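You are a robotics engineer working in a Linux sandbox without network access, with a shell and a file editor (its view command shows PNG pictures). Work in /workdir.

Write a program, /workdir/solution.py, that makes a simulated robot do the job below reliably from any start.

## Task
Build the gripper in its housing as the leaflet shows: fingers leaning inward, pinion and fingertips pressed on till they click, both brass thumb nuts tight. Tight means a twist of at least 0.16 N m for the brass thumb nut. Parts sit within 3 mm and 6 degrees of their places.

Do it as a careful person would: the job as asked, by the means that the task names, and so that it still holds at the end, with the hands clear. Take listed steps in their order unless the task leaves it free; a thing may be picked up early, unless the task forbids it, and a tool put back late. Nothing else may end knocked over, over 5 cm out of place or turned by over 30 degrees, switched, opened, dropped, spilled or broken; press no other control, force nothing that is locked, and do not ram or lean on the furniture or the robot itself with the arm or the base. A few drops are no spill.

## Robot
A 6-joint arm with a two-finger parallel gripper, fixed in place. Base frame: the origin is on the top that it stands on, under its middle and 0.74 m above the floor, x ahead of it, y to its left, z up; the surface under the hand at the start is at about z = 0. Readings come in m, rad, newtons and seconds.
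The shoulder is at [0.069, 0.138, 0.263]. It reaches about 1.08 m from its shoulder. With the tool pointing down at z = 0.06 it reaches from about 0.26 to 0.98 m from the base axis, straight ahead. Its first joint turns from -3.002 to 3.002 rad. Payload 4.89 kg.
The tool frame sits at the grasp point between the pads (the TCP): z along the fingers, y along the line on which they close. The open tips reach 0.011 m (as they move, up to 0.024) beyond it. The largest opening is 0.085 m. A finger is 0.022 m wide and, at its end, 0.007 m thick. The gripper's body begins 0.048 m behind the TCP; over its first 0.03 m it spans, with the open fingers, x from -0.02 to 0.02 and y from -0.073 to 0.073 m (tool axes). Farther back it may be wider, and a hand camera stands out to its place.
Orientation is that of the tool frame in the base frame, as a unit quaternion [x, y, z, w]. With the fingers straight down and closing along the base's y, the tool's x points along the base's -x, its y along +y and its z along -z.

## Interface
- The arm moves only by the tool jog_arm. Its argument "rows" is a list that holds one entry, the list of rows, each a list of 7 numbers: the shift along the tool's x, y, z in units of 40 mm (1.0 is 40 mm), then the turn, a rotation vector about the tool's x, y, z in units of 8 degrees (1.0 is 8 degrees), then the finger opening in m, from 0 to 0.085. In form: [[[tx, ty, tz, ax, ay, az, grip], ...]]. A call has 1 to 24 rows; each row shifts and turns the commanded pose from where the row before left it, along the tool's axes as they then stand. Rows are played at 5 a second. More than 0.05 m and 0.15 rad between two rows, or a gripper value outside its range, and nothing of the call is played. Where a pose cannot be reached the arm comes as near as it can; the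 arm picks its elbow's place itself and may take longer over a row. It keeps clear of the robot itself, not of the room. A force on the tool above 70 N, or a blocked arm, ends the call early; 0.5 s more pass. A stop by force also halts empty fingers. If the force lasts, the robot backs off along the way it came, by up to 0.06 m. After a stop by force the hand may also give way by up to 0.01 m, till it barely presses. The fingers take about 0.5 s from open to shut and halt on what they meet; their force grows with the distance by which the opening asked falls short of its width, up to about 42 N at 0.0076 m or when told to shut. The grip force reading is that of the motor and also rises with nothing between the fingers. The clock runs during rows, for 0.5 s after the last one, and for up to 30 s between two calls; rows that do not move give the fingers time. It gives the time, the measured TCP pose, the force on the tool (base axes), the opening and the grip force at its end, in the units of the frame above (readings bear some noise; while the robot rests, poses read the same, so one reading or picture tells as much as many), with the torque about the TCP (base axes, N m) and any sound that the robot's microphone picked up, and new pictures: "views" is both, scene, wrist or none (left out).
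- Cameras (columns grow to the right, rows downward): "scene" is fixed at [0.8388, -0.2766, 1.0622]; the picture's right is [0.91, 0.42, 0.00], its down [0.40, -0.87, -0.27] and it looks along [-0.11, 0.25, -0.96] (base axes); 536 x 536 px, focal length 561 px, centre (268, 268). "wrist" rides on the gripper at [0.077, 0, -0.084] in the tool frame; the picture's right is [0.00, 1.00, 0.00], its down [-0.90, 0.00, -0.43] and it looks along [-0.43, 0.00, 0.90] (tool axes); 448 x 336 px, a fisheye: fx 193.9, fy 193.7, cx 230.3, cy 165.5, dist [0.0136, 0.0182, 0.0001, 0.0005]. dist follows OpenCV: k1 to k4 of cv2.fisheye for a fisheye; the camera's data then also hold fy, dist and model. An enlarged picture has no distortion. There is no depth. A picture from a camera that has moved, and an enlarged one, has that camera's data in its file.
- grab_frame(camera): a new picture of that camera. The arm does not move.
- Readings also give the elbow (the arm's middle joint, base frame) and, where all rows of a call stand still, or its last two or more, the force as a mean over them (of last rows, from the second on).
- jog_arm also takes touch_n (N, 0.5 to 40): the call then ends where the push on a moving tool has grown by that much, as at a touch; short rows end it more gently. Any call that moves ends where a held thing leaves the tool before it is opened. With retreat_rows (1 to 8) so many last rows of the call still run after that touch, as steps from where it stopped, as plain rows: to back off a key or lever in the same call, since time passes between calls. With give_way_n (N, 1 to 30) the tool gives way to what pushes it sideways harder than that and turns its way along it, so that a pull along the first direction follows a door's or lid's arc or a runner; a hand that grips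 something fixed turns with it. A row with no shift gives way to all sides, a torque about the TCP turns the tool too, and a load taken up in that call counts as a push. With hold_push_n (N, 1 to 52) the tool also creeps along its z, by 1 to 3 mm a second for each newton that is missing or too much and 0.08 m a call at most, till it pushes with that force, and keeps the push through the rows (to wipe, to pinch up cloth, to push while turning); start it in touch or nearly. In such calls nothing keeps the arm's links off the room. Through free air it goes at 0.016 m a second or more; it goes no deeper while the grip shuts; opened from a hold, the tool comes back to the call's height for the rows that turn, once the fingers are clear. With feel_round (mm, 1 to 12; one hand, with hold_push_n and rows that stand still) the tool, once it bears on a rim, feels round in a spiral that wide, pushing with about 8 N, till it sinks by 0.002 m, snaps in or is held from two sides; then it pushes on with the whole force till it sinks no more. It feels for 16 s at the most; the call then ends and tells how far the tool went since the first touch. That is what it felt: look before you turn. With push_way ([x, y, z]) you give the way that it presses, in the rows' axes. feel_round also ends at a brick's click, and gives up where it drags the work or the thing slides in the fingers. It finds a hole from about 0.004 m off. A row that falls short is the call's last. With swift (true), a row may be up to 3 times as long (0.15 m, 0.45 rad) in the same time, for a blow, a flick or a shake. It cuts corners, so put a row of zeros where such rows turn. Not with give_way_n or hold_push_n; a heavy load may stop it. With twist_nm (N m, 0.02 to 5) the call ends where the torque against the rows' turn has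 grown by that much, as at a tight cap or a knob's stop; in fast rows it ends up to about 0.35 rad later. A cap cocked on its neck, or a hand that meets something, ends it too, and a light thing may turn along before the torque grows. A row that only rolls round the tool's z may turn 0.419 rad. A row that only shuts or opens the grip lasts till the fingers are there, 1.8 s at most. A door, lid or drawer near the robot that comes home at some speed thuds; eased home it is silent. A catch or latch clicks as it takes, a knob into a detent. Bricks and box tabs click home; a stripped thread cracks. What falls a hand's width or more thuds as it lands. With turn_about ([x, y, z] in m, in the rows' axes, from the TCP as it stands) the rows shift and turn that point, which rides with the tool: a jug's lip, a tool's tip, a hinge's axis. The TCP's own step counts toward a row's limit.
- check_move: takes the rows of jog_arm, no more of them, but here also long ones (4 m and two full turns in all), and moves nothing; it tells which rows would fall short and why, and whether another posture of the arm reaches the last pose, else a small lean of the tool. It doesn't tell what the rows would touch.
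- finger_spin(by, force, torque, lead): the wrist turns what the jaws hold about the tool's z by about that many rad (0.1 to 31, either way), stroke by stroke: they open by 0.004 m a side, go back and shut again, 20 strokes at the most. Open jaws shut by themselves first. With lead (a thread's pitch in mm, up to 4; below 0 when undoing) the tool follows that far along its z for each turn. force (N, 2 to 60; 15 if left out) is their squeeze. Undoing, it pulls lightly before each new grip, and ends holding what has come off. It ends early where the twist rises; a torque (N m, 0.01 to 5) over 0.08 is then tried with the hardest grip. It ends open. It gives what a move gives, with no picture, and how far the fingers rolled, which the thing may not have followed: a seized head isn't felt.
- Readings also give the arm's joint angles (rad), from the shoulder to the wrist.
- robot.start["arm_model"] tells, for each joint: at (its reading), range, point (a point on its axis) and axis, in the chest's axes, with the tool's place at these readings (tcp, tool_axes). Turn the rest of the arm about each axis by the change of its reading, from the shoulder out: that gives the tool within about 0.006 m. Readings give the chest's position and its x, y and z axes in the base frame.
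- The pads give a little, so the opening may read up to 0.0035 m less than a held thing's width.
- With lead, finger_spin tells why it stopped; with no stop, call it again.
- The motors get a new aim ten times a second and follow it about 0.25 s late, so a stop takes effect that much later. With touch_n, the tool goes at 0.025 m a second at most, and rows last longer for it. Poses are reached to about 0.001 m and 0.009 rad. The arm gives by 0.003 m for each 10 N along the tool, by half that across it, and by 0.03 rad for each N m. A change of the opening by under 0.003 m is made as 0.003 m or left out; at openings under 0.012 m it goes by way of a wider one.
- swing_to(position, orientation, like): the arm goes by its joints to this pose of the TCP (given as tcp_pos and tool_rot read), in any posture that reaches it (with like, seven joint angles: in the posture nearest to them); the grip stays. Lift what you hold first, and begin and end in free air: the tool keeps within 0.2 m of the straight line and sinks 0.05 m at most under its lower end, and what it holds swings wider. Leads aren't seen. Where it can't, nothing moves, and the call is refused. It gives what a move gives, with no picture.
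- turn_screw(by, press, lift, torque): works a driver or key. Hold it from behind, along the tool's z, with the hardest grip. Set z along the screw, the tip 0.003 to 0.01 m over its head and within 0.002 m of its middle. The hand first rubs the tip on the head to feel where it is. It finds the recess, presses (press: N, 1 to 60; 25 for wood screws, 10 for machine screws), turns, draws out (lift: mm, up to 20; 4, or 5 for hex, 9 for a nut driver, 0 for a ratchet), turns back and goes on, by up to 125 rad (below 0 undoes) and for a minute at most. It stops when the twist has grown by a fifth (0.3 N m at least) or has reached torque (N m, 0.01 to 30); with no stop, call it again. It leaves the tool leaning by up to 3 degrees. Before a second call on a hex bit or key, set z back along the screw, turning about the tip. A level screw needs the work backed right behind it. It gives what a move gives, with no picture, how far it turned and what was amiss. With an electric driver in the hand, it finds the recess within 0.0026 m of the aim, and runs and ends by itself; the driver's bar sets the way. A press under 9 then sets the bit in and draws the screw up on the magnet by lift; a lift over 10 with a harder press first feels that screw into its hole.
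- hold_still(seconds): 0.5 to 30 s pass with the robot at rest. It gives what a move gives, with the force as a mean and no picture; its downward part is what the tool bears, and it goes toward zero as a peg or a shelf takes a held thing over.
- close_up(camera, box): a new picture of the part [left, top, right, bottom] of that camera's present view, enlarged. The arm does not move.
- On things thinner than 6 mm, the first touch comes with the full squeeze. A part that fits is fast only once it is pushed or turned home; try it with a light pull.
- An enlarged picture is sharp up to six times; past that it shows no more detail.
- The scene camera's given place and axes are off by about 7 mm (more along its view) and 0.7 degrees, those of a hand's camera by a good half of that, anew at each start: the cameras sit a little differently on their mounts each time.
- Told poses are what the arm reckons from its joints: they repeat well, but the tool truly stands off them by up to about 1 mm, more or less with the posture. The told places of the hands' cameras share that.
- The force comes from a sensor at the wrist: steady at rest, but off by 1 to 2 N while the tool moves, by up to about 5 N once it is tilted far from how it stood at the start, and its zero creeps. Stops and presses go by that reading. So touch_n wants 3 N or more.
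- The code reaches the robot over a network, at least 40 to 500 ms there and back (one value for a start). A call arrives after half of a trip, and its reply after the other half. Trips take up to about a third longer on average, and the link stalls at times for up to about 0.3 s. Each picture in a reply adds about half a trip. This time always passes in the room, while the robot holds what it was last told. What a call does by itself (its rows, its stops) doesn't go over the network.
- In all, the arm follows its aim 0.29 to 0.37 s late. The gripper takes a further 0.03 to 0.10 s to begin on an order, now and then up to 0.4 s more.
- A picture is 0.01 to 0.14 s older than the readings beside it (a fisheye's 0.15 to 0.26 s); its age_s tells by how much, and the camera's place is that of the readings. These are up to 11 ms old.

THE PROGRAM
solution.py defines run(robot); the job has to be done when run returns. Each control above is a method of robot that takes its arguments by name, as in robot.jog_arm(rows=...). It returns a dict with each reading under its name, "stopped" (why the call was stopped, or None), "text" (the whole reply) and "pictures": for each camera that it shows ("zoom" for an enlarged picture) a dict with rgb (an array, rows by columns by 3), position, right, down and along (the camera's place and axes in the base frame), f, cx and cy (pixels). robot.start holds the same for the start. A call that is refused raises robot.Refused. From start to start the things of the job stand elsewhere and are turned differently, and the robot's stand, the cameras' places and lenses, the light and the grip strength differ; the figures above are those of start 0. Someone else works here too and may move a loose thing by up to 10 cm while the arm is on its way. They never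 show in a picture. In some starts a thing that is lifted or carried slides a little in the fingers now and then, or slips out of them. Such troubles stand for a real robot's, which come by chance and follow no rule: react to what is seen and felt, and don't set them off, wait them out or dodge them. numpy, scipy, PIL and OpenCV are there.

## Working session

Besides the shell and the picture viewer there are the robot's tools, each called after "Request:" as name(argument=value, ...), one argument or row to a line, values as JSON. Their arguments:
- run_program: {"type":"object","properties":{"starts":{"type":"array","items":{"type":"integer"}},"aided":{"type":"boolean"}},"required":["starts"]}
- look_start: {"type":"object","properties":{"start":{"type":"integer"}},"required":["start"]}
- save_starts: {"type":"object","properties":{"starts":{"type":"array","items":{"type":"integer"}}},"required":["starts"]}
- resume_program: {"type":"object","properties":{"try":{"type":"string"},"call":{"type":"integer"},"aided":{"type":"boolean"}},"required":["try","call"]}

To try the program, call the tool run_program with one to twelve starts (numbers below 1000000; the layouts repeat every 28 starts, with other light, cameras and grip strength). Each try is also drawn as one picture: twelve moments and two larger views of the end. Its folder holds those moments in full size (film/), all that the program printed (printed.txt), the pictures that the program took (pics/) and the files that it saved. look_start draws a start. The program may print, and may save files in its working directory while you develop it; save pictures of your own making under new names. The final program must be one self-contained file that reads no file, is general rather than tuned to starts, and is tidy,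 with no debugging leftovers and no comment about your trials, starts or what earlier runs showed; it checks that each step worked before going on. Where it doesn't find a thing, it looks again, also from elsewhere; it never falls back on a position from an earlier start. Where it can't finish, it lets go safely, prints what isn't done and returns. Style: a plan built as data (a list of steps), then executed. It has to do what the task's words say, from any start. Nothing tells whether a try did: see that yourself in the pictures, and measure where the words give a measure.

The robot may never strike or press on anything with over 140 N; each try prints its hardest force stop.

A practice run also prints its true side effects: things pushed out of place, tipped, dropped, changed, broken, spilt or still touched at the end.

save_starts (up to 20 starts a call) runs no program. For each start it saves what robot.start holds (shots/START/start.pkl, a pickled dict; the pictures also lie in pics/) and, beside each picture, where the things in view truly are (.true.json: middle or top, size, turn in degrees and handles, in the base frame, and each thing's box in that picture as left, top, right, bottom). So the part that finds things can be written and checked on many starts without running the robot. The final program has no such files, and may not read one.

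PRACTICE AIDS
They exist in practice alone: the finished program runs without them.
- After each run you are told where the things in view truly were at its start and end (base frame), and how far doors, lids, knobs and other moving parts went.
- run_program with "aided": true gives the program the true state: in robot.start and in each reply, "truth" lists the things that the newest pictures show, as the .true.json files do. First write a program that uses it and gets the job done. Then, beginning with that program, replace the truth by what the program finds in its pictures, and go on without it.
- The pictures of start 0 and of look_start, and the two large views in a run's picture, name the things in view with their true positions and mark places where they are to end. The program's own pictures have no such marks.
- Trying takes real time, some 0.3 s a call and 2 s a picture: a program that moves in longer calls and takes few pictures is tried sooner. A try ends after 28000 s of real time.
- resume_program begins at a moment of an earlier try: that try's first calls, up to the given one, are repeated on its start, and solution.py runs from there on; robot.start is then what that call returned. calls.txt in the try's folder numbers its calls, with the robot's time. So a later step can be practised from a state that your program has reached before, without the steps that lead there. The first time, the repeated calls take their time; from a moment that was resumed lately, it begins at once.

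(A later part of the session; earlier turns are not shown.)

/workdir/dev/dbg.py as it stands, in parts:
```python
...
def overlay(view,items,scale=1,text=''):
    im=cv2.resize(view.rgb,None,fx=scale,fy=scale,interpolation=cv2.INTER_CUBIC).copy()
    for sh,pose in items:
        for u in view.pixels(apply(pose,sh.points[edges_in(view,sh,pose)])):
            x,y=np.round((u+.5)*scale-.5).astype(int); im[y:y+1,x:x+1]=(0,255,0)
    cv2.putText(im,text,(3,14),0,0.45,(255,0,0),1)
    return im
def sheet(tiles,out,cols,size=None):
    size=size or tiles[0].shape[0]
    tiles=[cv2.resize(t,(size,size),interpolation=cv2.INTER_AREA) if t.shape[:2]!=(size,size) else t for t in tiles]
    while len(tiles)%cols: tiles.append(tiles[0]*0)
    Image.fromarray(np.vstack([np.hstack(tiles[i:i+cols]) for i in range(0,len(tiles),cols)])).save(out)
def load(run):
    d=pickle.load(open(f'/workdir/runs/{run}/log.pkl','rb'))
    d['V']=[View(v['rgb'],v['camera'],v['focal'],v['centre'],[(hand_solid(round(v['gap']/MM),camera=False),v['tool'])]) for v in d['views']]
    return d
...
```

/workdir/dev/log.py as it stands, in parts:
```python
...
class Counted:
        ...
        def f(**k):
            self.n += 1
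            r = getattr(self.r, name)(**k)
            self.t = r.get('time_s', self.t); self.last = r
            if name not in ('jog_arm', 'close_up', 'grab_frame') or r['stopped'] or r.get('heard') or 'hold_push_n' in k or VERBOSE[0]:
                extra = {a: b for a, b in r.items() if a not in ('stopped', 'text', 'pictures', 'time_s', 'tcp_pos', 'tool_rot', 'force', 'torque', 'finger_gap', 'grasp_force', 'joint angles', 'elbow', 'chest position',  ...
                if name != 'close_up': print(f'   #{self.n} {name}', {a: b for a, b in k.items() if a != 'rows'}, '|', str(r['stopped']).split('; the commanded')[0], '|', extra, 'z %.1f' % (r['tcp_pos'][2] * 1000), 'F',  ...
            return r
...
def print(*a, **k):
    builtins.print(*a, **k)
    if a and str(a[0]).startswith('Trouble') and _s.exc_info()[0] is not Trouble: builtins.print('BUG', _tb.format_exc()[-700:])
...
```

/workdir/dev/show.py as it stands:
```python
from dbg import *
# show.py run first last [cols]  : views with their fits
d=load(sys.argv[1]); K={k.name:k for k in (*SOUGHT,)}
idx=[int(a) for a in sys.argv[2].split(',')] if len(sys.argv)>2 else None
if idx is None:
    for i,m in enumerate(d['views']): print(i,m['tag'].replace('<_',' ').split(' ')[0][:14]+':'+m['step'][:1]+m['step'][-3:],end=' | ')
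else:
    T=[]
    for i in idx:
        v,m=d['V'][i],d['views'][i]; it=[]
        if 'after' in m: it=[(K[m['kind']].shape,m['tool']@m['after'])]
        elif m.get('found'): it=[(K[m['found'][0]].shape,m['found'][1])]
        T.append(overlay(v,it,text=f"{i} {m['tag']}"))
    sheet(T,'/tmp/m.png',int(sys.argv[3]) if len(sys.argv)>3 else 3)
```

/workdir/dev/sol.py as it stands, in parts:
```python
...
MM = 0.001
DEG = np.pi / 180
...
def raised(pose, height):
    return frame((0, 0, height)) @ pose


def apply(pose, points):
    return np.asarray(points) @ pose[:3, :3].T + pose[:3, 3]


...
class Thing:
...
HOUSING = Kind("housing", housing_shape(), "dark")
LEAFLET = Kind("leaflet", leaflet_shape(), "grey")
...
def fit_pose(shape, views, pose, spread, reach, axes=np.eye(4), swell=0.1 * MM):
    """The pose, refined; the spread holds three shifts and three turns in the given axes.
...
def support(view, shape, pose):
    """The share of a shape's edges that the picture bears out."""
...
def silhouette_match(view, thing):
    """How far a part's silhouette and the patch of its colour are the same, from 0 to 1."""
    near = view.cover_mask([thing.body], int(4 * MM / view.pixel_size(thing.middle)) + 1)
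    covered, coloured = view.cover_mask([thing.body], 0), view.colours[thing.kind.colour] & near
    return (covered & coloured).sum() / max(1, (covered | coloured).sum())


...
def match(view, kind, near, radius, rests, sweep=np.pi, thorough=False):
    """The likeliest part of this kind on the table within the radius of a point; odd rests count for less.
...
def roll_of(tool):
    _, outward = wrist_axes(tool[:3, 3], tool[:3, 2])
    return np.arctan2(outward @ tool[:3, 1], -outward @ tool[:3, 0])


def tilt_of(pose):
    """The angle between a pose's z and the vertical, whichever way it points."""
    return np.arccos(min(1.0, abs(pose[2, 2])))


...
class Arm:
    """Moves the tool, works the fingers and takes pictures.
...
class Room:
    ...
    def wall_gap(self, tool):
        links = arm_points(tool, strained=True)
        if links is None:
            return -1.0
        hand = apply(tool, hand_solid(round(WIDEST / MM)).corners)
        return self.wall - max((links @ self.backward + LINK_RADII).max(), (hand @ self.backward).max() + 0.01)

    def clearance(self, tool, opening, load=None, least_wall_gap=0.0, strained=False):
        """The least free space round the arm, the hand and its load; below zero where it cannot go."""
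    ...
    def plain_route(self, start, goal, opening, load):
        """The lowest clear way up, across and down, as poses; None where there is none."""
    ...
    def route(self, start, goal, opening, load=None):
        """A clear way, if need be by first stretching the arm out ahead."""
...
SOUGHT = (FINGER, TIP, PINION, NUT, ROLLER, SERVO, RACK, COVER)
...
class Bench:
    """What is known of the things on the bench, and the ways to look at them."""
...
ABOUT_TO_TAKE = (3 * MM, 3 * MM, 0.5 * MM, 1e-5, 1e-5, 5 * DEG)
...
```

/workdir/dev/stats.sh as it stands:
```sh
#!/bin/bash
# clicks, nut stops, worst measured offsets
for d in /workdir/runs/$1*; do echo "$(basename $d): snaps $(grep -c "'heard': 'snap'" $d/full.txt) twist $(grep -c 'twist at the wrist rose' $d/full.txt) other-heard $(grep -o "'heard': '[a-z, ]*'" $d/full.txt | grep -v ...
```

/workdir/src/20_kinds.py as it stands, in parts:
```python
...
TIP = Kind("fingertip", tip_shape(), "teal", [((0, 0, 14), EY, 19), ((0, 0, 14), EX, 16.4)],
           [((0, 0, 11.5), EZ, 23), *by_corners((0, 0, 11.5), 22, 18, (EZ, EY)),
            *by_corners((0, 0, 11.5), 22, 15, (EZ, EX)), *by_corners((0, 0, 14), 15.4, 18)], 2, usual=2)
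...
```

```bash
cd /workdir; dev/stats.sh 063; sed -n '/== first fingertip/,$p' runs/063_start125/full.txt | cut -c1-220; tail -25 runs/063_start125/calls.txt | cut -c1-260
```

```text
063_start120: snaps 3 twist 2 other-heard  feel 0 pressedFalse 1 measured 12 minq q 0.72 took 15 q 0.57 q 0.59  inspect -> 0.63 -> 0.68  None 0 study 0
063_start121: snaps 3 twist 2 other-heard  feel 3 pressedFalse 0 measured 11 minq q 0.69 took 17 q 0.68 q 0.73  inspect -> 0.69 -> 0.73  None 0 study 0
063_start122: snaps 3 twist 2 other-heard  feel 0 pressedFalse 0 measured 12 minq q 0.62 took 16 q 0.71 q 0.71  inspect -> 0.68 -> 0.74  None 0 study 0
063_start123: snaps 3 twist 2 other-heard  feel 1 pressedFalse 0 measured 11 minq q 0.73 took 14 q 0.56 q 0.66  inspect -> 0.57 -> 0.74  None 0 study 0
063_start124: snaps 3 twist 2 other-heard  feel 1 pressedFalse 1 measured 13 minq q 0.72 took 16 q 0.62 q 0.66  inspect -> 0.65 -> 0.69  None 0 study 0
063_start125: snaps 2 twist 2 other-heard  2 'heard': 'thud'  feel 0 pressedFalse 0 measured 12 minq q 0.77 took 19 q 0.47 q 0.63  inspect -> 0.59 -> 0.74  None 0 study 0
063_start126: snaps 3 twist 2 other-heard  feel 0 pressedFalse 0 measured 13 minq q 0.73 took 16 q 0.67 q 0.68  inspect -> 0.69 -> 0.69  None 0 study 0
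063_start127: snaps 3 twist 2 other-heard  feel 0 pressedFalse 0 measured 11 minq q 0.71 took 16 q 0.66 q 0.69  inspect -> 0.53 -> 0.75  None 0 study 0
== first fingertip call 388 t 1099.4 cpu 215
   inspect fingertip q 0.77 -> 0.81 [ 490. -460.    8.] up -0.00 pic 174
   took w28 tilt 0 [-0.74  0.11 -0.08 -0.   -0.   -0.03] q 0.47 gap 28.3 pic 176
   #403 jog_arm {'touch_n': 3} | stopped in row 7: the force on the tool changed by as much as was asked | {} z 25.3 F [0.6, 0.4, -0.6] gap 28.3
   inspect fingertip q 0.73 -> 0.89 [ 347. -401.    8.] up -0.00 pic 180
   took w19 tilt 45 [0.09 0.04 0.78 0.   0.   0.  ] q 0.79 gap 18.1 pic 182
   #420 jog_arm {'touch_n': 3} | stopped in row 7: the force on the tool changed by as much as was asked | {} z 27.7 F [2.2, -0.6, 1.1] gap 18.1
   inspect fingertip q 0.39 -> 0.78 [ 324. -423.   11.] up 1.00 pic 186
   took w19 tilt 0 [-0.43 -0.03 -0.14 -0.   -0.    0.05] q 0.89 gap 18.1 pic 188
   #432 jog_arm {} | stopped in row 11: the held thing left the tool | {'mean force': [1.52, -0.92, 0.42], 'heard': 'thud'} z 191.7 F [0.8, -0.5, -0.6] gap 11.2
Trouble: the arm stopped on its way: stopped in row 11: the held thing left the tool; the commanded pose is now the measured one.
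   inspect fingertip q 0.58 -> 0.86 [ 374. -613.    8.] up 0.00 pic 192
   took w19 tilt 45 [-0.95 -0.02  0.08 -0.    0.    0.03] q 0.79 gap 18.1 pic 194
   #455 jog_arm {'touch_n': 3} | stopped in row 6: the force on the tool changed by as much as was asked | {} z 28.0 F [3.2, -1.1, 0.7] gap 18.1
   inspect fingertip q 0.60 -> 0.90 [ 346. -657.   11.] up 1.00 pic 198
   took w19 tilt 0 [-0.12 -0.01 -0.59  0.    0.   -0.04] q 0.86 gap 18.4 pic 200
   lined [-0.35 -0.15 11.19 -0.01 -0.19  0.27] seen [0.3  0.51 0.3 ] pic 206
   #478 jog_arm {'touch_n': 4} | stopped in row 5: the force on the tool changed by as much as was asked | {} z 172.5 F [0.8, -0.1, 0.4] gap 18.8
   #479 jog_arm {'hold_push_n': 12} | None | {'mean force': [1.23, -0.01, 7.3]} z 169.0 F [1.0, 0.1, 9.1] gap 18.8
   #480 jog_arm {'hold_push_n': 2} | None | {'mean force': [0.45, 0.09, 4.63]} z 169.2 F [0.3, 0.2, 3.2] gap 18.8
   entered [-0.13 -0.25  3.64 -0.05  0.3  -0.29]
   #481 jog_arm {'hold_push_n': 10} | None | {'mean force': [0.56, 0.25, 7.75]} z 169.1 F [0.6, 0.2, 9.2] gap 18.8
   #482 jog_arm {'hold_push_n': 14} | None | {'mean force': [0.98, -0.39, 11.69]} z 168.4 F [0.9, -0.6, 12.6] gap 18.8
   #483 jog_arm {'hold_push_n': 18} | None | {'mean force': [1.32, -0.01, 12.23], 'heard': 'snap'} z 164.5 F [1.3, 0.3, 15.3] gap 18.8
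   #484 jog_arm {'hold_push_n': 2} | None | {'mean force': [1.33, -0.38, 6.02]} z 164.8 F [1.4, -0.3, 3.1] gap 18.8
   pressed True [-0.26 -0.54 -0.76]
   measured [-0.06 -0.19 -0.22 -0.06  0.3  -0.43] q 0.83 pic 210
The first fingertip is in.
== second fingertip call 491 t 1299.6 cpu 255
   inspect fingertip q 0.28 -> 0.59 [ 320. -308.    9.] up 0.00 pic 215
   #506 jog_arm {} | stopped in row 3: the held thing left the tool | {} z 74.9 F [1.4, -0.4, -0.4] gap 7.6
Trouble: the fingertip did not come up.
Trouble: there is no clear way for the arm.
Trouble: there is no clear way for the arm.
Trouble: there is no clear way for the arm.
Trouble: there is no clear way for the arm.
Trouble: there is no clear way for the arm.
Trouble: there is no clear way for the arm.
Trouble: there is no clear way for the arm.
Trouble: there is no clear way for the arm.
Trouble: there is no clear way for the arm.
Not done: second fingertip
   #531 jog_arm {} | stopped in row 3: the arm was blocked (upper arm on something outside) | {'the upper arm leant on something, up to 111 N': '', 'hardest press of base, trunk or arm so far': '111 N', 'stops so far': 1
507 1338.8 s jog_arm
508 1340.4 s jog_arm
509 1343.4 s jog_arm
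510 1348.2 s jog_arm
511 1348.4 s close_up
512 1351.4 s jog_arm
513 1352.9 s jog_arm
514 1355.8 s jog_arm
515 1357.9 s jog_arm
516 1359.3 s jog_arm
517 1361.3 s jog_arm
518 1362.7 s jog_arm
519 1364.7 s jog_arm
520 1366.2 s jog_arm
521 1368.1 s jog_arm
522 1369.6 s jog_arm
523 1371.7 s jog_arm
524 1373.1 s jog_arm
525 1375.1 s jog_arm
526 1376.5 s jog_arm
527 1378.6 s jog_arm
528 1380.0 s jog_arm
529 1382.1 s jog_arm
530 1383.6 s jog_arm
531 1386.0 s jog_arm
```

View /workdir/runs/063_start125/film.png

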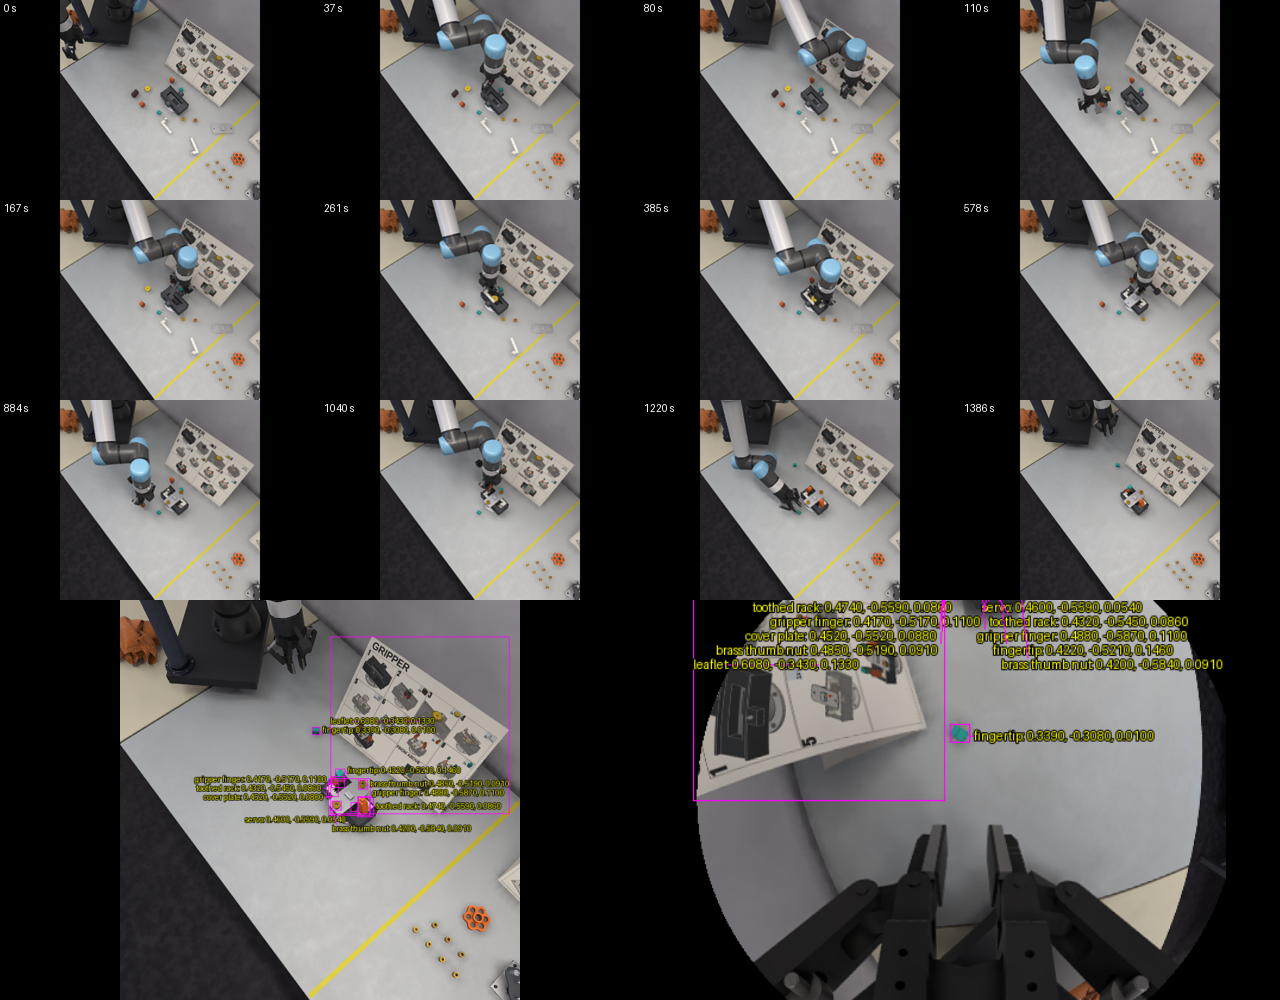

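```bash
cd /workdir && cat src/40_body.py src/50_arm.py src/75_plan.py src/90_run.py
```

```text
# ---------------------------------------------------------------- the robot's body

SHOULDER = np.array([0.06, 0, 0.263])
UPPER_ARM, FOREARM, SIDESTEP, WRIST_LINK, HAND_LENGTH = 0.425, 0.392, 0.134, 0.1, 0.242
UPPER_ARM_SIDESTEP = 0.158
MOTOR_CAP = 0.035       # each link of the wrist reaches so far back past its joint, and its radius more
LINK_RADII = np.linspace([0.06, 0.06, 0.06, 0.05, 0.05, 0.05], [0.06, 0.06, 0.05, 0.05, 0.05, 0.045], 7).ravel()
ROLL_LIMIT = 3.0
HEADING_LIMIT = 1.88    # farther round, the arm meets the mast on its stand
BEND_LIMIT = 2.55       # with the wrist bent farther, the hand meets the forearm
WIDEST = 0.085


def finger_reach(opening):
    """How far beyond the TCP the fingers end; they swing forward as they close."""
    return (np.sqrt(57 ** 2 - (opening / MM / 2 - 6) ** 2) - 32.8) * MM


@lru_cache
def hand_solid(opening_mm, camera=True):
    """Pads, their backings, knuckles, links, body and camera, in the tool frame."""
    end = finger_reach(opening_mm * MM) / MM
    pieces = [box(-38, 38, -38, 38, -180, -86), box(-20, 20, -38, 38, -86, -50), box(-57, -32, -15, 15, -125, -86)]
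    if camera:
        pieces.append(box(38, 99, -15, 15, -125, -86))
    for s in (1, -1):
        face, back, knuckle = (s * (opening_mm / 2 + y) for y in (0, 6.5, 33))
        pieces += [box(-11, 11, face, back, end - 37.5, end - 2.5) + rect(-8.5, 8.5, face, back, end),
                   box(-7.5, 7.5, back, back + s * 6.5, end - 39, end - 14)
                   + rect(-7.5, 7.5, back, back + s * 4, end - 6),
                   box(-14, 14, face, knuckle, end - 60, end - 38) + rect(-14, 14, s * 20, s * 71, -70),
                   rect(-19.5, 19.5, face, face + s * 13, end - 40) + rect(-19.5, 19.5, 0, s * 25, -60),
                   box(-14, 14, 0, s * 71, -93, -66)]
    return Solid(pieces)


def wrist_axes(position, along):
    """For a TCP and the tool's z: the axes of the elbow and of the middle wrist joint."""
    x, y, _ = position - HAND_LENGTH * along - SHOULDER
    heading = np.arctan2(y, x) - np.arcsin(min(1.0, SIDESTEP / np.hypot(x, y)))
    elbow_axis = np.array([-np.sin(heading), np.cos(heading), 0])
    return elbow_axis, unit(cross(along, elbow_axis))


def rolled(position, along, roll):
    """The tool's pose with its last joint at this angle."""
    _, outward = wrist_axes(position, along)
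    return axes_frame(-outward, cross(outward, along), along, position) @ spin(roll)


def roll_of(tool):
    _, outward = wrist_axes(tool[:3, 3], tool[:3, 2])
    return np.arctan2(outward @ tool[:3, 1], -outward @ tool[:3, 0])


def tilt_of(pose):
    """The angle between a pose's z and the vertical, whichever way it points."""
    return np.arccos(min(1.0, abs(pose[2, 2])))


def arm_points(tool, strained=False):
    """The centres of balls (LINK_RADII) that fill the arm's links, or None where it cannot hold the tool so.

    Unless it may be strained, the arm keeps a little of its reach and of its last joint's range to spare.
    """
    elbow_axis, outward = wrist_axes(tool[:3, 3], tool[:3, 2])
    wrist = tool[:3, 3] - HAND_LENGTH * tool[:3, 2]
    bend = wrist - WRIST_LINK * outward
    span = bend - SIDESTEP * elbow_axis - SHOULDER
    length = norm(span)
    spare = 1 * MM if strained else 6 * MM
    if not 0.195 + spare < length < UPPER_ARM + FOREARM - spare or abs(roll_of(tool)) > ROLL_LIMIT - 10 * spare:
        return None
    if elbow_axis[1] < np.cos(HEADING_LIMIT) or tool[:3, 2] @ elbow_axis < np.cos(BEND_LIMIT):
        return None
    ahead = (UPPER_ARM ** 2 - FOREARM ** 2 + length ** 2) / (2 * length)
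    elbow = SHOULDER + (ahead * span + np.sqrt(UPPER_ARM ** 2 - ahead ** 2) * cross(span, elbow_axis)) / length
    aside, forearm_end = UPPER_ARM_SIDESTEP * elbow_axis, SHOULDER + span
    links = [(SHOULDER + aside, elbow + aside), (elbow + aside, elbow), (elbow, forearm_end),
             (forearm_end - MOTOR_CAP * elbow_axis, bend), (bend - MOTOR_CAP * outward, wrist),
             (wrist - MOTOR_CAP * tool[:3, 2], wrist + 0.06 * tool[:3, 2])]
    return np.linspace(*zip(*links), 7).reshape(-1, 3)


def line(start, end, step=0.035, turn=0.13):
    """Poses on the straight way between two, with the last joint kept within its range."""
    rolls, lean = (roll_of(start), roll_of(end)), swing(start[:3, 2], end[:3, 2])
    distance, angle = apart(start, end)
    if abs(rolls[1] - rolls[0]) > 1:
        angle = max(angle, abs(rolls[1] - rolls[0]))
    for count in range(int(max(distance / step, angle / turn)) + 1, 200, 2):
        poses = [rolled(start[:3, 3] + share * (end - start)[:3, 3],
                        frame(turn=share * lean)[:3, :3] @ start[:3, 2],
                        rolls[0] + share * (rolls[1] - rolls[0]))
                 for share in np.linspace(0, 1, count + 1)]
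        if all(apart(a, b)[1] < 0.145 for a, b in zip(poses, poses[1:])):
            break
    return poses[1:]


# ---------------------------------------------------------------- the arm and its cameras

class Arm:
    """Moves the tool, works the fingers and takes pictures.

    `aim` is the pose that the arm was told, `tool` the pose that it has.
    """

    def __init__(self, robot):
        self.robot = robot
        self.lens = robot.start["pictures"]["wrist"]
        self.opening = min(WIDEST, robot.start["finger_gap"])
        self.note(robot.start)
        self.aim = self.tool
        self.told_mount = inv(self.tool) @ camera_pose(self.lens)
        self.mount_error = np.eye(4)
        self.pictures = 1
        self.clicked = False

    @property
    def mount(self):
        return self.told_mount @ self.mount_error

    def note(self, reply):
        self.tool = frame(reply["tcp_pos"], Rotation.from_quat(reply["tool_rot"]).as_rotvec())
        self.gap = reply["finger_gap"]

    def call(self, control, **arguments):
        try:
            reply = getattr(self.robot, control)(**arguments)
        except self.robot.Refused as refusal:
            raise Trouble(f"{control} was refused: {refusal}") from None
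        self.note(reply)
        self.clicked |= any(sound in str(reply.get("heard")) for sound in ("snap", "click"))
        return reply

    def follow(self, poses, rest=0, **guards):
        """Aim at the poses in turn and rest for some rows; tells why it stopped early or short, if it did."""
        aims = [self.aim, *poses, *rest * (poses[-1:] or [self.aim])]
        for first in range(0, len(aims) - 1, 24):
            leg = aims[first:first + 25]
            steps = [inv(a) @ b for a, b in zip(leg, leg[1:])]
            rows = [np.r_[step[:3, 3] / 0.04, turn_of(step) / (8 * DEG), self.opening].tolist() for step in steps]
            stopped = self.call("jog_arm", rows=[rows], **guards)["stopped"]
            distance, angle = apart(leg[-1], self.tool)
            if poses and (distance > 8 * MM or angle > 4 * DEG):
                stopped = stopped or "it fell short"
            self.aim = self.tool if stopped or distance > 2.5 * MM or angle > 1.2 * DEG else leg[-1]
            if stopped:
                return stopped
        return None

    def move(self, *tools, rest=0, step=0.035, **guards):
        """Go straight through some poses nearby, allowing for how far the tool stands off its aim."""
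        aims = [self.aim, *(tool @ inv(self.tool) @ self.aim for tool in tools)]
        return self.follow([pose for a, b in zip(aims, aims[1:]) for pose in line(a, b, step)], rest, **guards)

    def rise(self, height, **options):
        return self.move(raised(self.tool, height), **options)

    def come_round(self):
        """If the arm stands turned far to one side, turn it back to where ways can be planned."""
        elbow_axis, _ = wrist_axes(self.tool[:3, 3], self.tool[:3, 2])
        heading = np.arctan2(-elbow_axis[0], elbow_axis[1])
        back = np.clip(heading, 0.1 - HEADING_LIMIT, HEADING_LIMIT - 0.1) - heading
        if back:
            self.move(frame(SHOULDER, back * EZ) @ frame(-SHOULDER) @ self.tool, rest=2, touch_n=12)

    def set_fingers(self, opening):
        self.opening = float(np.clip(opening, 0, WIDEST))
        self.follow([], rest=3)

    def scene_view(self):
        picture = self.robot.grab_frame(camera="scene")["pictures"]["scene"]
        return View(picture["rgb"], camera_pose(picture), picture["f"], (picture["cx"], picture["cy"]))

    def wrist_view(self, point, radius):
        """An enlarged picture of the ball round a point, from where the hand stands."""
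        lens, size = self.lens, np.array(self.lens["rgb"].shape[1::-1])
        local = apply(inv(self.tool @ self.mount), point)
        off_axis = np.arctan2(norm(local[:2]), local[2])
        bent = off_axis * np.polyval([*lens["dist"][::-1], 1], off_axis ** 2)
        half = np.clip(lens["f"] * np.arctan(radius / norm(local)), size[0] / 12, size[1] / 2.4)
        centre = np.clip((lens["cx"], lens["cy"]) + lens["f"] * bent * unit(local[:2]), half, size - half)
        window = np.r_[centre - half, centre + half].round().astype(int).tolist()
        picture = self.robot.close_up(camera="wrist", box=window)["pictures"]["zoom"]
        self.steady_by(camera_pose(picture))
        return View(picture["rgb"], self.tool @ self.mount, picture["f"], (picture["cx"], picture["cy"]),
                    [(hand_solid(round(self.gap / MM), camera=False), self.tool)])

    def steady_by(self, camera):
        """The camera's told place is steadier than the tool's, so take the tool's from it."""
        self.pictures += 1
        self.told_mount = part_way(self.told_mount, inv(self.tool) @ camera, 1 / self.pictures)
        self.tool = camera @ inv(self.told_mount)


# ---------------------------------------------------------------- the plan

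@dataclass
class Step:
    """One part to put in. Places are in millimetres and degrees, in the housing's frame."""

    name: str
    kind: Kind
    at: tuple
    yaw: float
    depth: float                    # how high over its place it can first meet something
    fixing: str = "lay"             # lay, mesh, click or screw
    rests: float = 0                # how high over its place it rests until it is fixed
    meets: str = None               # the earlier step whose part it has to line up with
    meets_at: tuple = (0, 0, 0)     # and where, in its own frame


PLAN = [
    Step("servo", SERVO, (0, 0, 32.2), 0, 14.5),
    Step("pinion", PINION, (0, 0, 70.3), 0, 6, "click", 1.3, "servo"),
    Step("first rack", RACK, (-53, 0, 70.1), 0, 10, "mesh", meets="pinion", meets_at=(53, -18, 0)),
    Step("second rack", RACK, (53, 0, 70.1), 180, 10, "mesh", meets="pinion", meets_at=(53, -18, 0)),
    Step("cover plate", COVER, (0, 0, 80), 0, 12.5),
    Step("first thumb nut", NUT, (0, 46, 85), 0, 7.7, "screw", 5.7),
    Step("second thumb nut", NUT, (0, -46, 85), 0, 7.7, "screw", 5.7),
    Step("first finger", FINGER, (-53, 0, 78.1), 0, 24.5, meets="first rack"),
    Step("second finger", FINGER, (53, 0, 78.1), 180, 24.5, meets="second rack"),
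    Step("first fingertip", TIP, (-43, 0, 134), 0, 8.5, "click", 3.2, "first finger"),
    Step("second fingertip", TIP, (43, 0, 134), 0, 8.5, "click", 3.2, "second finger"),
]


# ---------------------------------------------------------------- the job

MISHAPS = (Trouble, ValueError, IndexError, cv2.error)    # the others come of pictures with nothing to go by


def persist(action, recover, attempts):
    """Do something, recovering from trouble between the attempts; the last trouble is passed on."""
    for attempts_left in reversed(range(attempts)):
        try:
            return action()
        except MISHAPS as trouble:
            print(f"Trouble: {trouble}.")
            recover()
            if not attempts_left:
                raise


def run(robot):
    bench = Bench(Arm(robot))
    builder = Builder(bench)
    try:
        persist(bench.get_to_know, lambda: None, 3)
        for step in PLAN:
            persist(lambda: builder.carry_out(step), lambda: persist(builder.hand.recover, lambda: None, 3), 10)
            print(f"The {step.name} is in.")
    except MISHAPS:
        print("Not done:", ", ".join(step.name for step in PLAN if step.name not in builder.done))
    builder.hand.withdraw()
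```

```bash
cd /workdir && tail -2 runs/063_start125/full.txt | cut -c1-900; head -3 runs/063_start125/full.txt | cut -c1-300; ls runs/063_start125 runs/063_start125/film; cd dev; python - <<'EOF'
from dbg import *
d=load('063_start125'); H=d['H']
for i,m in enumerate(d['views']):
    if i>=210: print(i,m['n'],m['tag'],(m['tool'][:3,3]/MM).round(),'tilt %.0f roll %.0f'%(tilt_of(m['tool'])/DEG,roll_of(m['tool'])/DEG), m['tool'][:3,2])
print(H)
EOF
```

```text
Not done: second fingertip
   #531 jog_arm {} | stopped in row 3: the arm was blocked (upper arm on something outside) | {'the upper arm leant on something, up to 111 N': '', 'hardest press of base, trunk or arm so far': '111 N', 'stops so far': 1} z 249.6 F [1.5, 0.6, -0.2] gap 21.7
housing [ 452.23 -550.45   -0.46    0.04    0.03  -45.06] mount [ 0.1   0.1   8.7   0.04 -0.22 -0.34]
loose: inger 0.73 (278 -580); inion 0.80 (295 -470); servo 0.83 (228 -514); ertip 0.71 (490 -459); b nut 0.81 (509 -639); rack 0.72 (430 -683); b nut 0.72 (576 -640); rack 0.59 (561 -783); plate 0.70 (724 -673); plate 0.68 (654 -468); inger 0.68 (432 -414); plate 0.42 (437 -298); ertip 0.57 (374 -61
== servo call 49 t 117.2 cpu 40
runs/063_start125:
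calls.txt
film
film.png
full.txt
log.pkl
pics
printed.txt
solution.py

runs/063_start125/film:
00_0s.png
01_37s.png
02_80s.png
03_110s.png
04_167s.png
05_261s.png
06_385s.png
07_578s.png
08_884s.png
09_1040s.png
10_1220s.png
11_1386s.png
210 491 measure< [ 457. -536.  234.] tilt 0 roll -40 [ 0.   -0.01 -1.  ]
211 493 spots_on_housing<sightings [ 474. -559.  252.] tilt 0 roll -40 [ 0.  0. -1.]
212 495 look_over<survey [ 195. -368.  186.] tilt 0 roll -41 [ 0.01 -0.   -1.  ]
213 497 spots_on_housing<sightings [ 474. -559.  252.] tilt 0 roll -40 [ 0.01 -0.   -1.  ]
214 499 inspect< [ 355. -269.  122.] tilt 23 roll -40 [-0.03 -0.39 -0.92]
215 500 inspect< [ 355. -269.  122.] tilt 23 roll -40 [-0.03 -0.39 -0.92]
216 503 take< [ 307. -309.   75.] tilt 45 roll 69 [ 0.7   0.06 -0.71]
217 511 look_over<recover [ 287. -264.  180.] tilt 12 roll 161 [ 0.13 -0.15 -0.98]
[[ 0.71  0.71  0.    0.45]
 [-0.71  0.71 -0.   -0.55]
 [-0.    0.    1.   -0.  ]
 [ 0.    0.    0.    1.  ]]
```

```bash
cd /workdir && cat src/65_grips.py; sed -n 1,200p src/20_kinds.py | grep -n "WALL\|STAND\|NEXT_" 
```

```text
# ---------------------------------------------------------------- choosing grips

BITES = np.array([6, 4.5, 2.5, 1]) * MM         # how far past a grip's centre the fingers may end
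NIPS = np.array([-1.5, -4, -6.5]) * MM          # or, in a tight spot, before it
OFFSETS = np.array([0, 3, -3, 6, -6]) * MM      # and how far off their middle it may lie
TILTS = np.array([0, 15, -15, 25, -25, 35, -35, 45, -45, 55, -55, 65, -65]) * DEG
HEADINGS = np.arange(0, 360, 20) * DEG
LEANINGS = np.arange(-65, 66, 5) * DEG
LEANING_TOOLS = np.array([frame(turn=(np.pi + lean) * EY) for lean in LEANINGS])
STAGES = [(x, y, 0) for x in np.arange(-0.33, 0.34, 0.03) for y in np.arange(-0.3, 0.04, 0.03)]
DETOUR = 5                                      # the cost of having to take a part once more
SKIM = 5 * MM                                   # the fingers pass this high over a part to be dragged
LEAST_GAP = 1.2 * MM


@dataclass
class Grip:
    """A way to hold a part; the hold is the part's pose in the tool frame."""

    hold: np.ndarray
    width: float
    wide: float     # the opening with which the hand comes down over the part
    cost: float

    def tool_for(self, pose):
        return pose @ inv(self.hold)

    @property
    def loose(self):
        return self.width + 5 * MM


def grips_on(thing, table, bites=BITES, direct=False):
    """The grips on a part as it lies that are in the arm's reach and keep the hand off the table."""
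    kind = thing.kind
    places = [*kind.grips] if direct else [*kind.grips, *kind.spare_grips]
    twins = kind.twins[:kind.fold // 2 or 1:kind.fold // 16 + 1 - direct * (kind.fold > 16)]
    shifts = list(product(OFFSETS[:1] if direct else OFFSETS, bites))
    for (rank, (centre, axis, width)), twin in product(enumerate(places), twins):
        pose, width = thing.pose @ twin, width * MM
        closing, centre = pose[:3, :3] @ axis, apply(pose, np.multiply(centre, MM))
        if abs(closing[2]) > 0.45:
            continue
        for tilt, side in product(TILTS[:1] if direct else TILTS, (closing, -closing)):
            along = apply(frame(turn=tilt * closing), unit(closing * closing[2] - EZ))
            tool = axes_frame(cross(side, along), side, along, centre - finger_reach(width) * along)
            if arm_points(tool) is None:
                continue
            height = lowest_of(hand_solid(round(width / MM)), tool, DOUBT) - table
            cost = 0.3 * min(rank, 3) + abs(tilt) + 2 * tilt ** 2 + 3 * abs(closing[2]) + 0.04 * roll_of(tool) ** 2
            for offset, bite in shifts:
                if height + tool[2, :3] @ (offset, 0, bite) > LEAST_GAP + 0.5 * MM:
                    hold = inv(tool @ frame((offset, 0, bite))) @ thing.pose
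                    risk = 40 * abs(offset) - 70 * bite
                    if kind.fold > 2:   # a round part squeezes out of the pads' corners
                        risk += 400 * max(0, abs(offset) - bite - 2 * MM)
                    for spare in (11 * MM, 6 * MM):
                        yield Grip(hold, width, width + spare, cost + risk - 100 * spare)


def can_take(thing, grip, room):
    """Whether the hand can come down round the part without touching it or anything else."""
    tool = grip.tool_for(thing.pose)
    if room.bars(tool):
        return False
    x, y, z = apply(grip.hold, thing.kind.shape.cloud).T
    between_pads = y[(abs(x) < 10 * MM) & (z < finger_reach(grip.width) - 0.5 * MM)]
    if min(between_pads.max(initial=0), -between_pads.min(initial=0)) < grip.width / 2 - 1.5 * MM:
        return False
    beside = apply(inv(tool), room.points[room.tree.query_ball_point(tool[:3, 3], 0.025 + grip.wide / 2)])
    if hand_solid(round(grip.wide / MM)).distance(beside).min(initial=1) < LEAST_GAP + room.margin:
        return False
    for height, opening in ((0, grip.loose), (0.01, grip.wide), (0.025, grip.wide)):
        cloud = apply(inv(raised(tool, height)) @ thing.pose, thing.kind.shape.cloud)
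        if hand_solid(round(opening / MM)).distance(cloud).min() < MM:
            return False
    return room.clear_down_to(tool, [grip.wide]) >= LEAST_GAP


def elbow_room(room, tool, opening):
    """A reward for free space round the hand."""
    return min(room.gap_to(hand_solid(round(opening / MM)), tool), 8 * MM) / (8 * MM)


def best_seat(kind, grip, seat, room):
    """(Cost, pose) for the best of the like poses in which this grip can put the part on its seat."""
    options, room = [], room.with_margin(0)
    for twin in kind.twins[::kind.fold // 32 + 1]:
        tool = grip.tool_for(seat @ twin)
        if tool[2, 2] < -0.98 and room.clear_down_to(tool, [grip.loose]) > LEAST_GAP / 2:
            options.append((0.04 * roll_of(tool) ** 2 - elbow_room(room, tool, grip.loose), seat @ twin))
    return min(options, key=lambda option: option[0], default=None)


def direct_grip(thing, seat, room):
    """The best grip from straight above that takes a part from where it lies to its seat, or None."""
    if not thing.upright:
        return None
    options = []
    for grip in sorted(grips_on(thing, room.table, BITES[:3], direct=True), key=lambda grip: grip.cost):
        seating = can_take(thing, grip, room) and best_seat(thing.kind, grip, seat, room)
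        if seating:
            options.append((grip.cost + seating[0] - elbow_room(room, grip.tool_for(thing.pose), grip.wide), grip))
        if len(options) == 6:
            break
    return min(options, key=lambda option: option[0], default=(0, None))[1]


def free_spots(room, near, radius):
    """A few spots on the table with room round them, in easy reach and near a point, but not at it."""
    spots = apply(room.housing, STAGES)
    free = np.min([room.tree.query(spots + height * EZ)[0] for height in (0.01, 0.06)], axis=0) - radius
    reach = norm((spots - SHOULDER)[:, :2], axis=1)
    costs = norm(spots - near, axis=1) + 2 * np.maximum(abs(reach - 0.62), 0.12) - 5 * np.minimum(free, 0.07)
    costs[(free < 0.015) | (norm((spots - near)[:, :2], axis=1) < 0.025)] = np.inf
    for tool in room.barred:
        costs[norm((spots - tool[:3, 3])[:, :2], axis=1) < 0.06] = np.inf
    chosen = []
    while len(chosen) < 5 and np.isfinite(costs.min()):
        chosen.append(spots[costs.argmin()])
        costs[norm(spots - chosen[-1], axis=1) < 0.07] = np.inf
    return chosen


@dataclass
class WayDown:
    """A way to set a held part on the table, at the origin. Let go, it may still tip over into its rest."""

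    pose: np.ndarray
    rest: int
    tipping: np.ndarray
    cost: float

    def at(self, spot, yaw):
        turn = frame(spot, yaw * EZ)
        return replace(self, pose=turn @ self.pose, tipping=turn[:3, :3] @ self.tipping)

    def outcome(self, kind):
        """The part as it will lie."""
        middle = apply(self.pose, kind.shape.middle)
        below = np.r_[middle[:2], apply(self.pose, kind.outmost)[:, 2].min()]
        return Thing(kind, frame(below) @ kind.on_table(frame(turn=self.tipping) @ self.pose))


def ways_down(kind, grip):
    """(Cost, pose, rest, up) for each way in which this grip can set a part down with the fingers side by side."""
    poses = LEANING_TOOLS @ grip.hold
    heights = lowest_of(hand_solid(round(grip.width / MM)), LEANING_TOOLS, DOUBT) - lowest_of(kind.shape, poses)
    for lean, pose in compress(zip(LEANINGS, poses), heights > LEAST_GAP + 0.3 * MM):
        fall = kind.tips_into(tuple(pose[2, :3].round(3)))
        if fall:
            yield 3 * lean ** 2 + 10 * np.arccos(min(1, pose[2, :3] @ fall[1])), pose, *fall


@lru_cache
def efforts(kind):
    """For each rest, the least cost of standing the part upright from there, on a bare table."""
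    bare, count = Room(frame((0.6, 0.3, 0)), []), len(kind.rests)
    costs = np.full((count, count), 99.0)
    for rest in range(1, count):
        thing = Thing(kind, frame((0.6, 0, 0)) @ kind.rests[rest])
        for grip in sorted(grips_on(thing, 0), key=lambda grip: grip.cost):
            for cost, _, reached, _ in ways_down(kind, grip):
                if DETOUR + grip.cost + cost < costs[rest, reached] - 0.1 and can_take(thing, grip, bare):
                    costs[rest, reached] = DETOUR + grip.cost + cost
    least = np.r_[0, costs[1:, 0]]
    for _ in range(count):
        least = np.minimum(least, (costs + least).min(1))
    return least


def best_way_down(kind, grip):
    """The way down for this grip that leaves the least to do till the part is upright, or None."""
    ways = [(cost + efforts(kind)[rest], pose, rest, up) for cost, pose, rest, up in ways_down(kind, grip)]
    if not ways:
        return None
    cost, pose, rest, up = min(ways, key=lambda way: way[0])
    return WayDown(kind.on_table(pose), rest, swing(pose[:3, :3] @ up, EZ), cost)


def moves_from(thing, table, bites=BITES):
    """The pairs of a grip on a part and its way down, the cheapest first."""
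    moves = [(grip, way) for grip in grips_on(thing, table, bites) if (way := best_way_down(thing.kind, grip))]
    return sorted(moves, key=lambda move: move[0].cost + move[1].cost)


def places_for(way, grip, spots, room):
    """The way down, moved onto these spots and turned wherever the hand has room; the easiest come first."""
    for spot in spots:
        ways = [way.at(spot, yaw) for yaw in HEADINGS]
        tools = [grip.tool_for(way.pose) for way in ways]
        costs = [0.1 * roll_of(tool) ** 2 - tool[:3, 2] @ unit((spot - SHOULDER) * (1, 1, 0)) for tool in tools]
        for i in np.argsort(costs):
            if room.clear_down_to(tools[i], [grip.width, grip.wide]) > LEAST_GAP:
                yield ways[i]


def is_handy(kind, way, seat, room):
    """Whether a part that is set down so can go on to its seat or, if it lies, be turned as on a bare table."""
    thing = way.outcome(kind)
    if thing.upright:
        return direct_grip(thing, seat, room) is not None
    return any(can_take(thing, grip, room) for grip, onward in moves_from(thing, room.table)
               if DETOUR + grip.cost + onward.cost < efforts(kind)[way.rest] + 0.6)


def relay(thing, seat, room, bites):
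    """A (grip, way down) that takes a part to a better place on the table, upright if it can be; or None."""
    kind = thing.kind
    spots = free_spots(room, thing.middle, kind.shape.radius)

    def cost(move):
        return move[0].cost + move[1].cost - elbow_room(room, move[0].tool_for(thing.pose), move[0].wide)

    possible = (move for move in moves_from(thing, room.table, bites) if can_take(thing, move[0], room))
    for batch in islice(batched(possible, 40), 10):
        for grip, way in sorted(batch, key=cost)[:4]:
            for placed in islice(places_for(way, grip, spots, room), 24):
                if is_handy(kind, placed, seat, room):
                    return grip, placed
    return None


def next_move(thing, seat, room):
    """The grip for a part and, if it cannot go straight to its seat, the way to set it down again; or no grip."""
    for margin, bites in ((1.6, BITES), (0.6, BITES), (0.6, NIPS), (0, BITES), (0, NIPS)):
        wary = room.with_margin(margin * MM)
        grip = direct_grip(thing, seat, wary)
        move = (grip, None) if grip else relay(thing, seat, wary, bites)
        if move:
            return move
    return None, None


def slides_for(thing, room):
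    """The ways (lists of shifts) to slide a part over the table; those that end most in the open come first."""
    shape, least = thing.kind.shape, min(room.gap_to(*thing.body), 2 * MM) - 0.5 * MM
    slides = [[frame(apply(spin(heading), length * EX)) for length in np.linspace(0, 0.05, 6)] for heading in HEADINGS]
    slides = [slide for slide in slides if all(room.gap_to(shape, shift @ thing.pose) > least for shift in slide)]
    return sorted(slides, key=lambda slide: -room.tree.query(apply(slide[-1] @ thing.pose, shape.cloud))[0].min())


def way_to_drag(thing, room):
    """For a part that cannot be gripped: a pose with the shut fingers on it, and the shift that draws it clear."""
    shape = thing.kind.shape
    points = apply(thing.pose, shape.cloud)
    points = points[np.argsort(-points[:, 2])]
    tops = points[np.unique(np.round(points[:, :2] / (shape.radius / 3)), axis=0, return_index=True)[1]]
    tops = tops[np.argsort(norm((tops - apply(thing.pose, shape.mass_centre))[:, :2], axis=1))]

    def off_part(tool):
        return hand_solid(0).distance(apply(inv(tool), points)).min()

    def is_free(tool):
        over = raised(tool, SKIM)
        return off_part(over) > MM and all(room.clearance(pose, 0) > LEAST_GAP for pose in (tool, over))

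    slides = slides_for(thing, room)[:6] if room.height_of(*thing.body) < 3 * MM else []
    for top, tilt, heading in product(tops if slides else [], TILTS, HEADINGS):
        lowest_edge = (-9.5 * MM * np.sign(tilt), 0, finger_reach(0))
        tool = frame(top, heading * EZ) @ frame(turn=(np.pi + tilt) * EY) @ inv(frame(lowest_edge))
        if off_part(tool) > -1.5 * MM and not room.bars(tool) and is_free(tool):
            for slide in slides:
                if all(is_free(shift @ tool) for shift in slide) and room.clear_down_to(slide[-1] @ tool, [0]) > MM:
                    return tool, slide[-1]
    raise Trouble(f"the hand cannot get at the {thing.kind.name}")


110:WALL = 0.37
111:NEXT_KIT = Shape([box(405, 600, -180, 150, 0, 22)], spacing=4)
112:NEXT_LEAFLET = Shape([rect(390, 850, 150, 151, 0) + rect(390, 850, 284, 285, 265)], spacing=4)
115:STAND = Shape([box(-110, 175, -230, 130, 0, 105), np.add(rod(65, 100, 340), (60, 0, 0))], spacing=5)
```

```bash
cd /workdir/dev && cat > t56.py <<'EOF'
from dbg import *
import base64
d=load('063_start125'); H=d['H']
c=pickle.loads(d['check']['second fingertip'])
ALLK = {k.name: k for k in (*SOUGHT, HOUSING, LEAFLET)}
un=lambda t: Thing(ALLK[t[0]],t[1],t[2])
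a=Arm.__new__(Arm); vars(a).update(c['arm']); b=Bench(a)
b.housing,b.leaflet,b.loose=un(c['housing']),un(c['leaflet']),[un(t) for t in c['loose']]
b.fitted=[un(t) for _,t in c['seats'].values()]
room=b.room()
if __name__=='__main__':
  print('wall',room.wall-room.backward@H[:3,3])
  for i in range(211,218):
    t=d['views'][i]['tool']; print(i,[('%.0f'%(room.wall_gap(raised(t,h))/MM), '%.0f'%(room.clearance(raised(t,h),0.02,None,-1,True)/MM)) for h in (0,0.025,0.05,0.07,0.12)])
  t=d['views'][217]['tool']; g=d['views'][214]['tool']; g2=d['views'][211]['tool']
  for s in (t,raised(t,0.05)):
    print([room.route(s,x,0.022) is not None for x in (g,g2)],[room.plain_route(s,x,0.022,None) is not None for x in (g,g2)])
EOF
python t56.py; grep -n "^5[01][0-9]\|^52" ../runs/063_start125/calls.txt | head -3; python show.py 063_start125 214,215,216,217 4
```

```text
wall 0.37
211 [('50', '24'), ('50', '24'), ('50', '24'), ('50', '24'), ('50', '24')]
212 [('68', '23'), ('53', '23'), ('39', '23'), ('31', '23'), ('14', '23')]
213 [('50', '24'), ('50', '24'), ('50', '24'), ('50', '24'), ('50', '24')]
214 [('42', '23'), ('42', '23'), ('42', '23'), ('39', '23'), ('32', '23')]
215 [('42', '23'), ('42', '23'), ('42', '23'), ('39', '23'), ('32', '23')]
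216 [('109', '24'), ('109', '24'), ('109', '24'), ('109', '24'), ('65', '24')]
217 [('7', '23'), ('-9', '23'), ('-21', '23'), ('-28', '23'), ('-42', '23')]
[True, False] [True, False]
[True, False] [True, False]
52:52 123.3 s close_up
500:500 1319.5 s close_up
501:501 1328.1 s jog_arm
```

View /tmp/m.png

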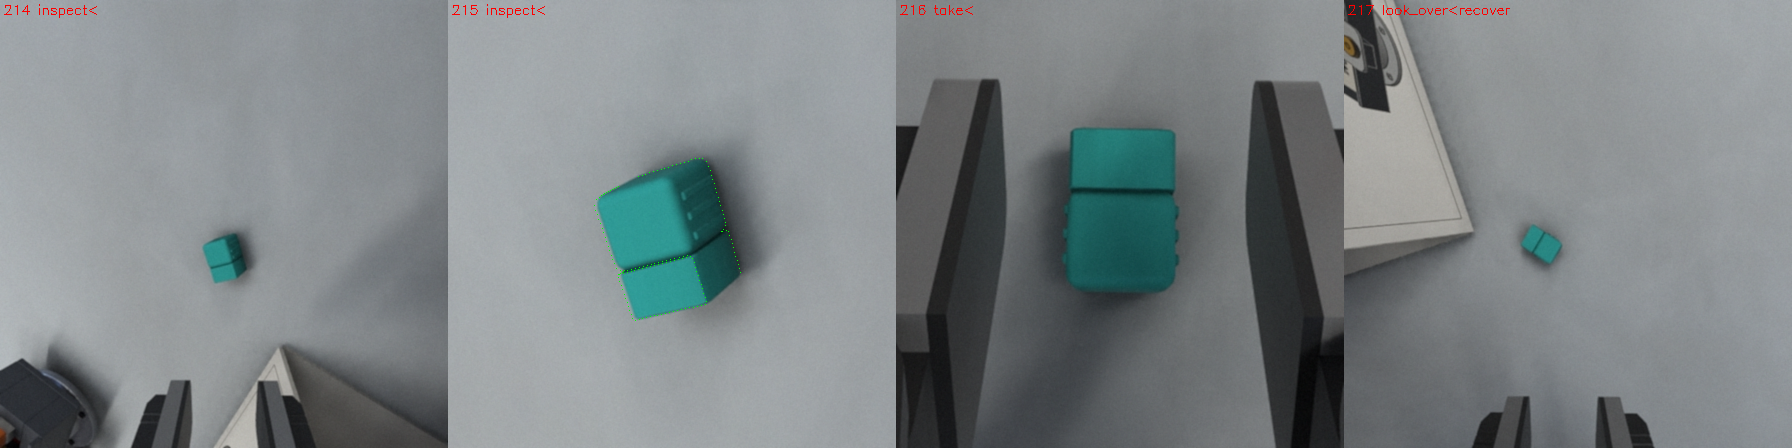

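```bash
cd /workdir/dev && grep -n "TIP" -A12 ../src/20_kinds.py | sed -n 1,40p; cat > t57.py <<'EOF'
from dbg import *
d=load('063_start125'); H=d['H']; v=d['V'][215]; f=d['views'][215]['found']; 
tiles=[overlay(v,[(TIP.shape,f[1])],2,'found %.2f'%f[2]), overlay(d['V'][216],[(TIP.shape,f[1])],2)]
near=np.r_[apply(f[1],TIP.shape.middle)[:2],H[2,3]]
for i,r in enumerate(TIP.rests):
    t=match(v,TIP,near,0.012,[r],thorough=True); print(i,r[2,:3],'%.2f'%t.support,'%.2f'%silhouette_match(v,t), '%.2f'%support(d['V'][216],TIP.shape,fit_pose(TIP.shape,[v,d['V'][216]],t.pose,ABOUT_TO_TAKE,2*MM)))
print(f[1][2,:3])
sheet(tiles,'/tmp/m.png',2)
EOF
python t57.py
```

```text
104:TIP = Kind("fingertip", tip_shape(), "teal", [((0, 0, 14), EY, 19), ((0, 0, 14), EX, 16.4)],
105-           [((0, 0, 11.5), EZ, 23), *by_corners((0, 0, 11.5), 22, 18, (EZ, EY)),
106-            *by_corners((0, 0, 11.5), 22, 15, (EZ, EX)), *by_corners((0, 0, 14), 15.4, 18)], 2, usual=2)
107-ROLLER = Kind("roller of the next kit", Shape([rod(6.5, 0, 16)], loop(ring(3.3, 16), EZ)), "brass", fold=20)
108-
109-# The bench, in the housing's frame: the wall behind it, and the room of the next kit and its leaflet.
110-WALL = 0.37
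111-NEXT_KIT = Shape([box(405, 600, -180, 150, 0, 22)], spacing=4)
112-NEXT_LEAFLET = Shape([rect(390, 850, 150, 151, 0) + rect(390, 850, 284, 285, 265)], spacing=4)
113-
114-# The robot's own stand, in the base frame.
115-STAND = Shape([box(-110, 175, -230, 130, 0, 105), np.add(rod(65, 100, 340), (60, 0, 0))], spacing=5)
116-
0 [0. 0. 1.] 0.39 0.65 0.16
1 [1. 0. 0.] 0.44 0.90 0.39
2 [0. 1. 0.] 0.60 0.95 0.59
3 [-0.  0. -1.] 0.28 0.66 0.29
[0. 1. 0.]
```

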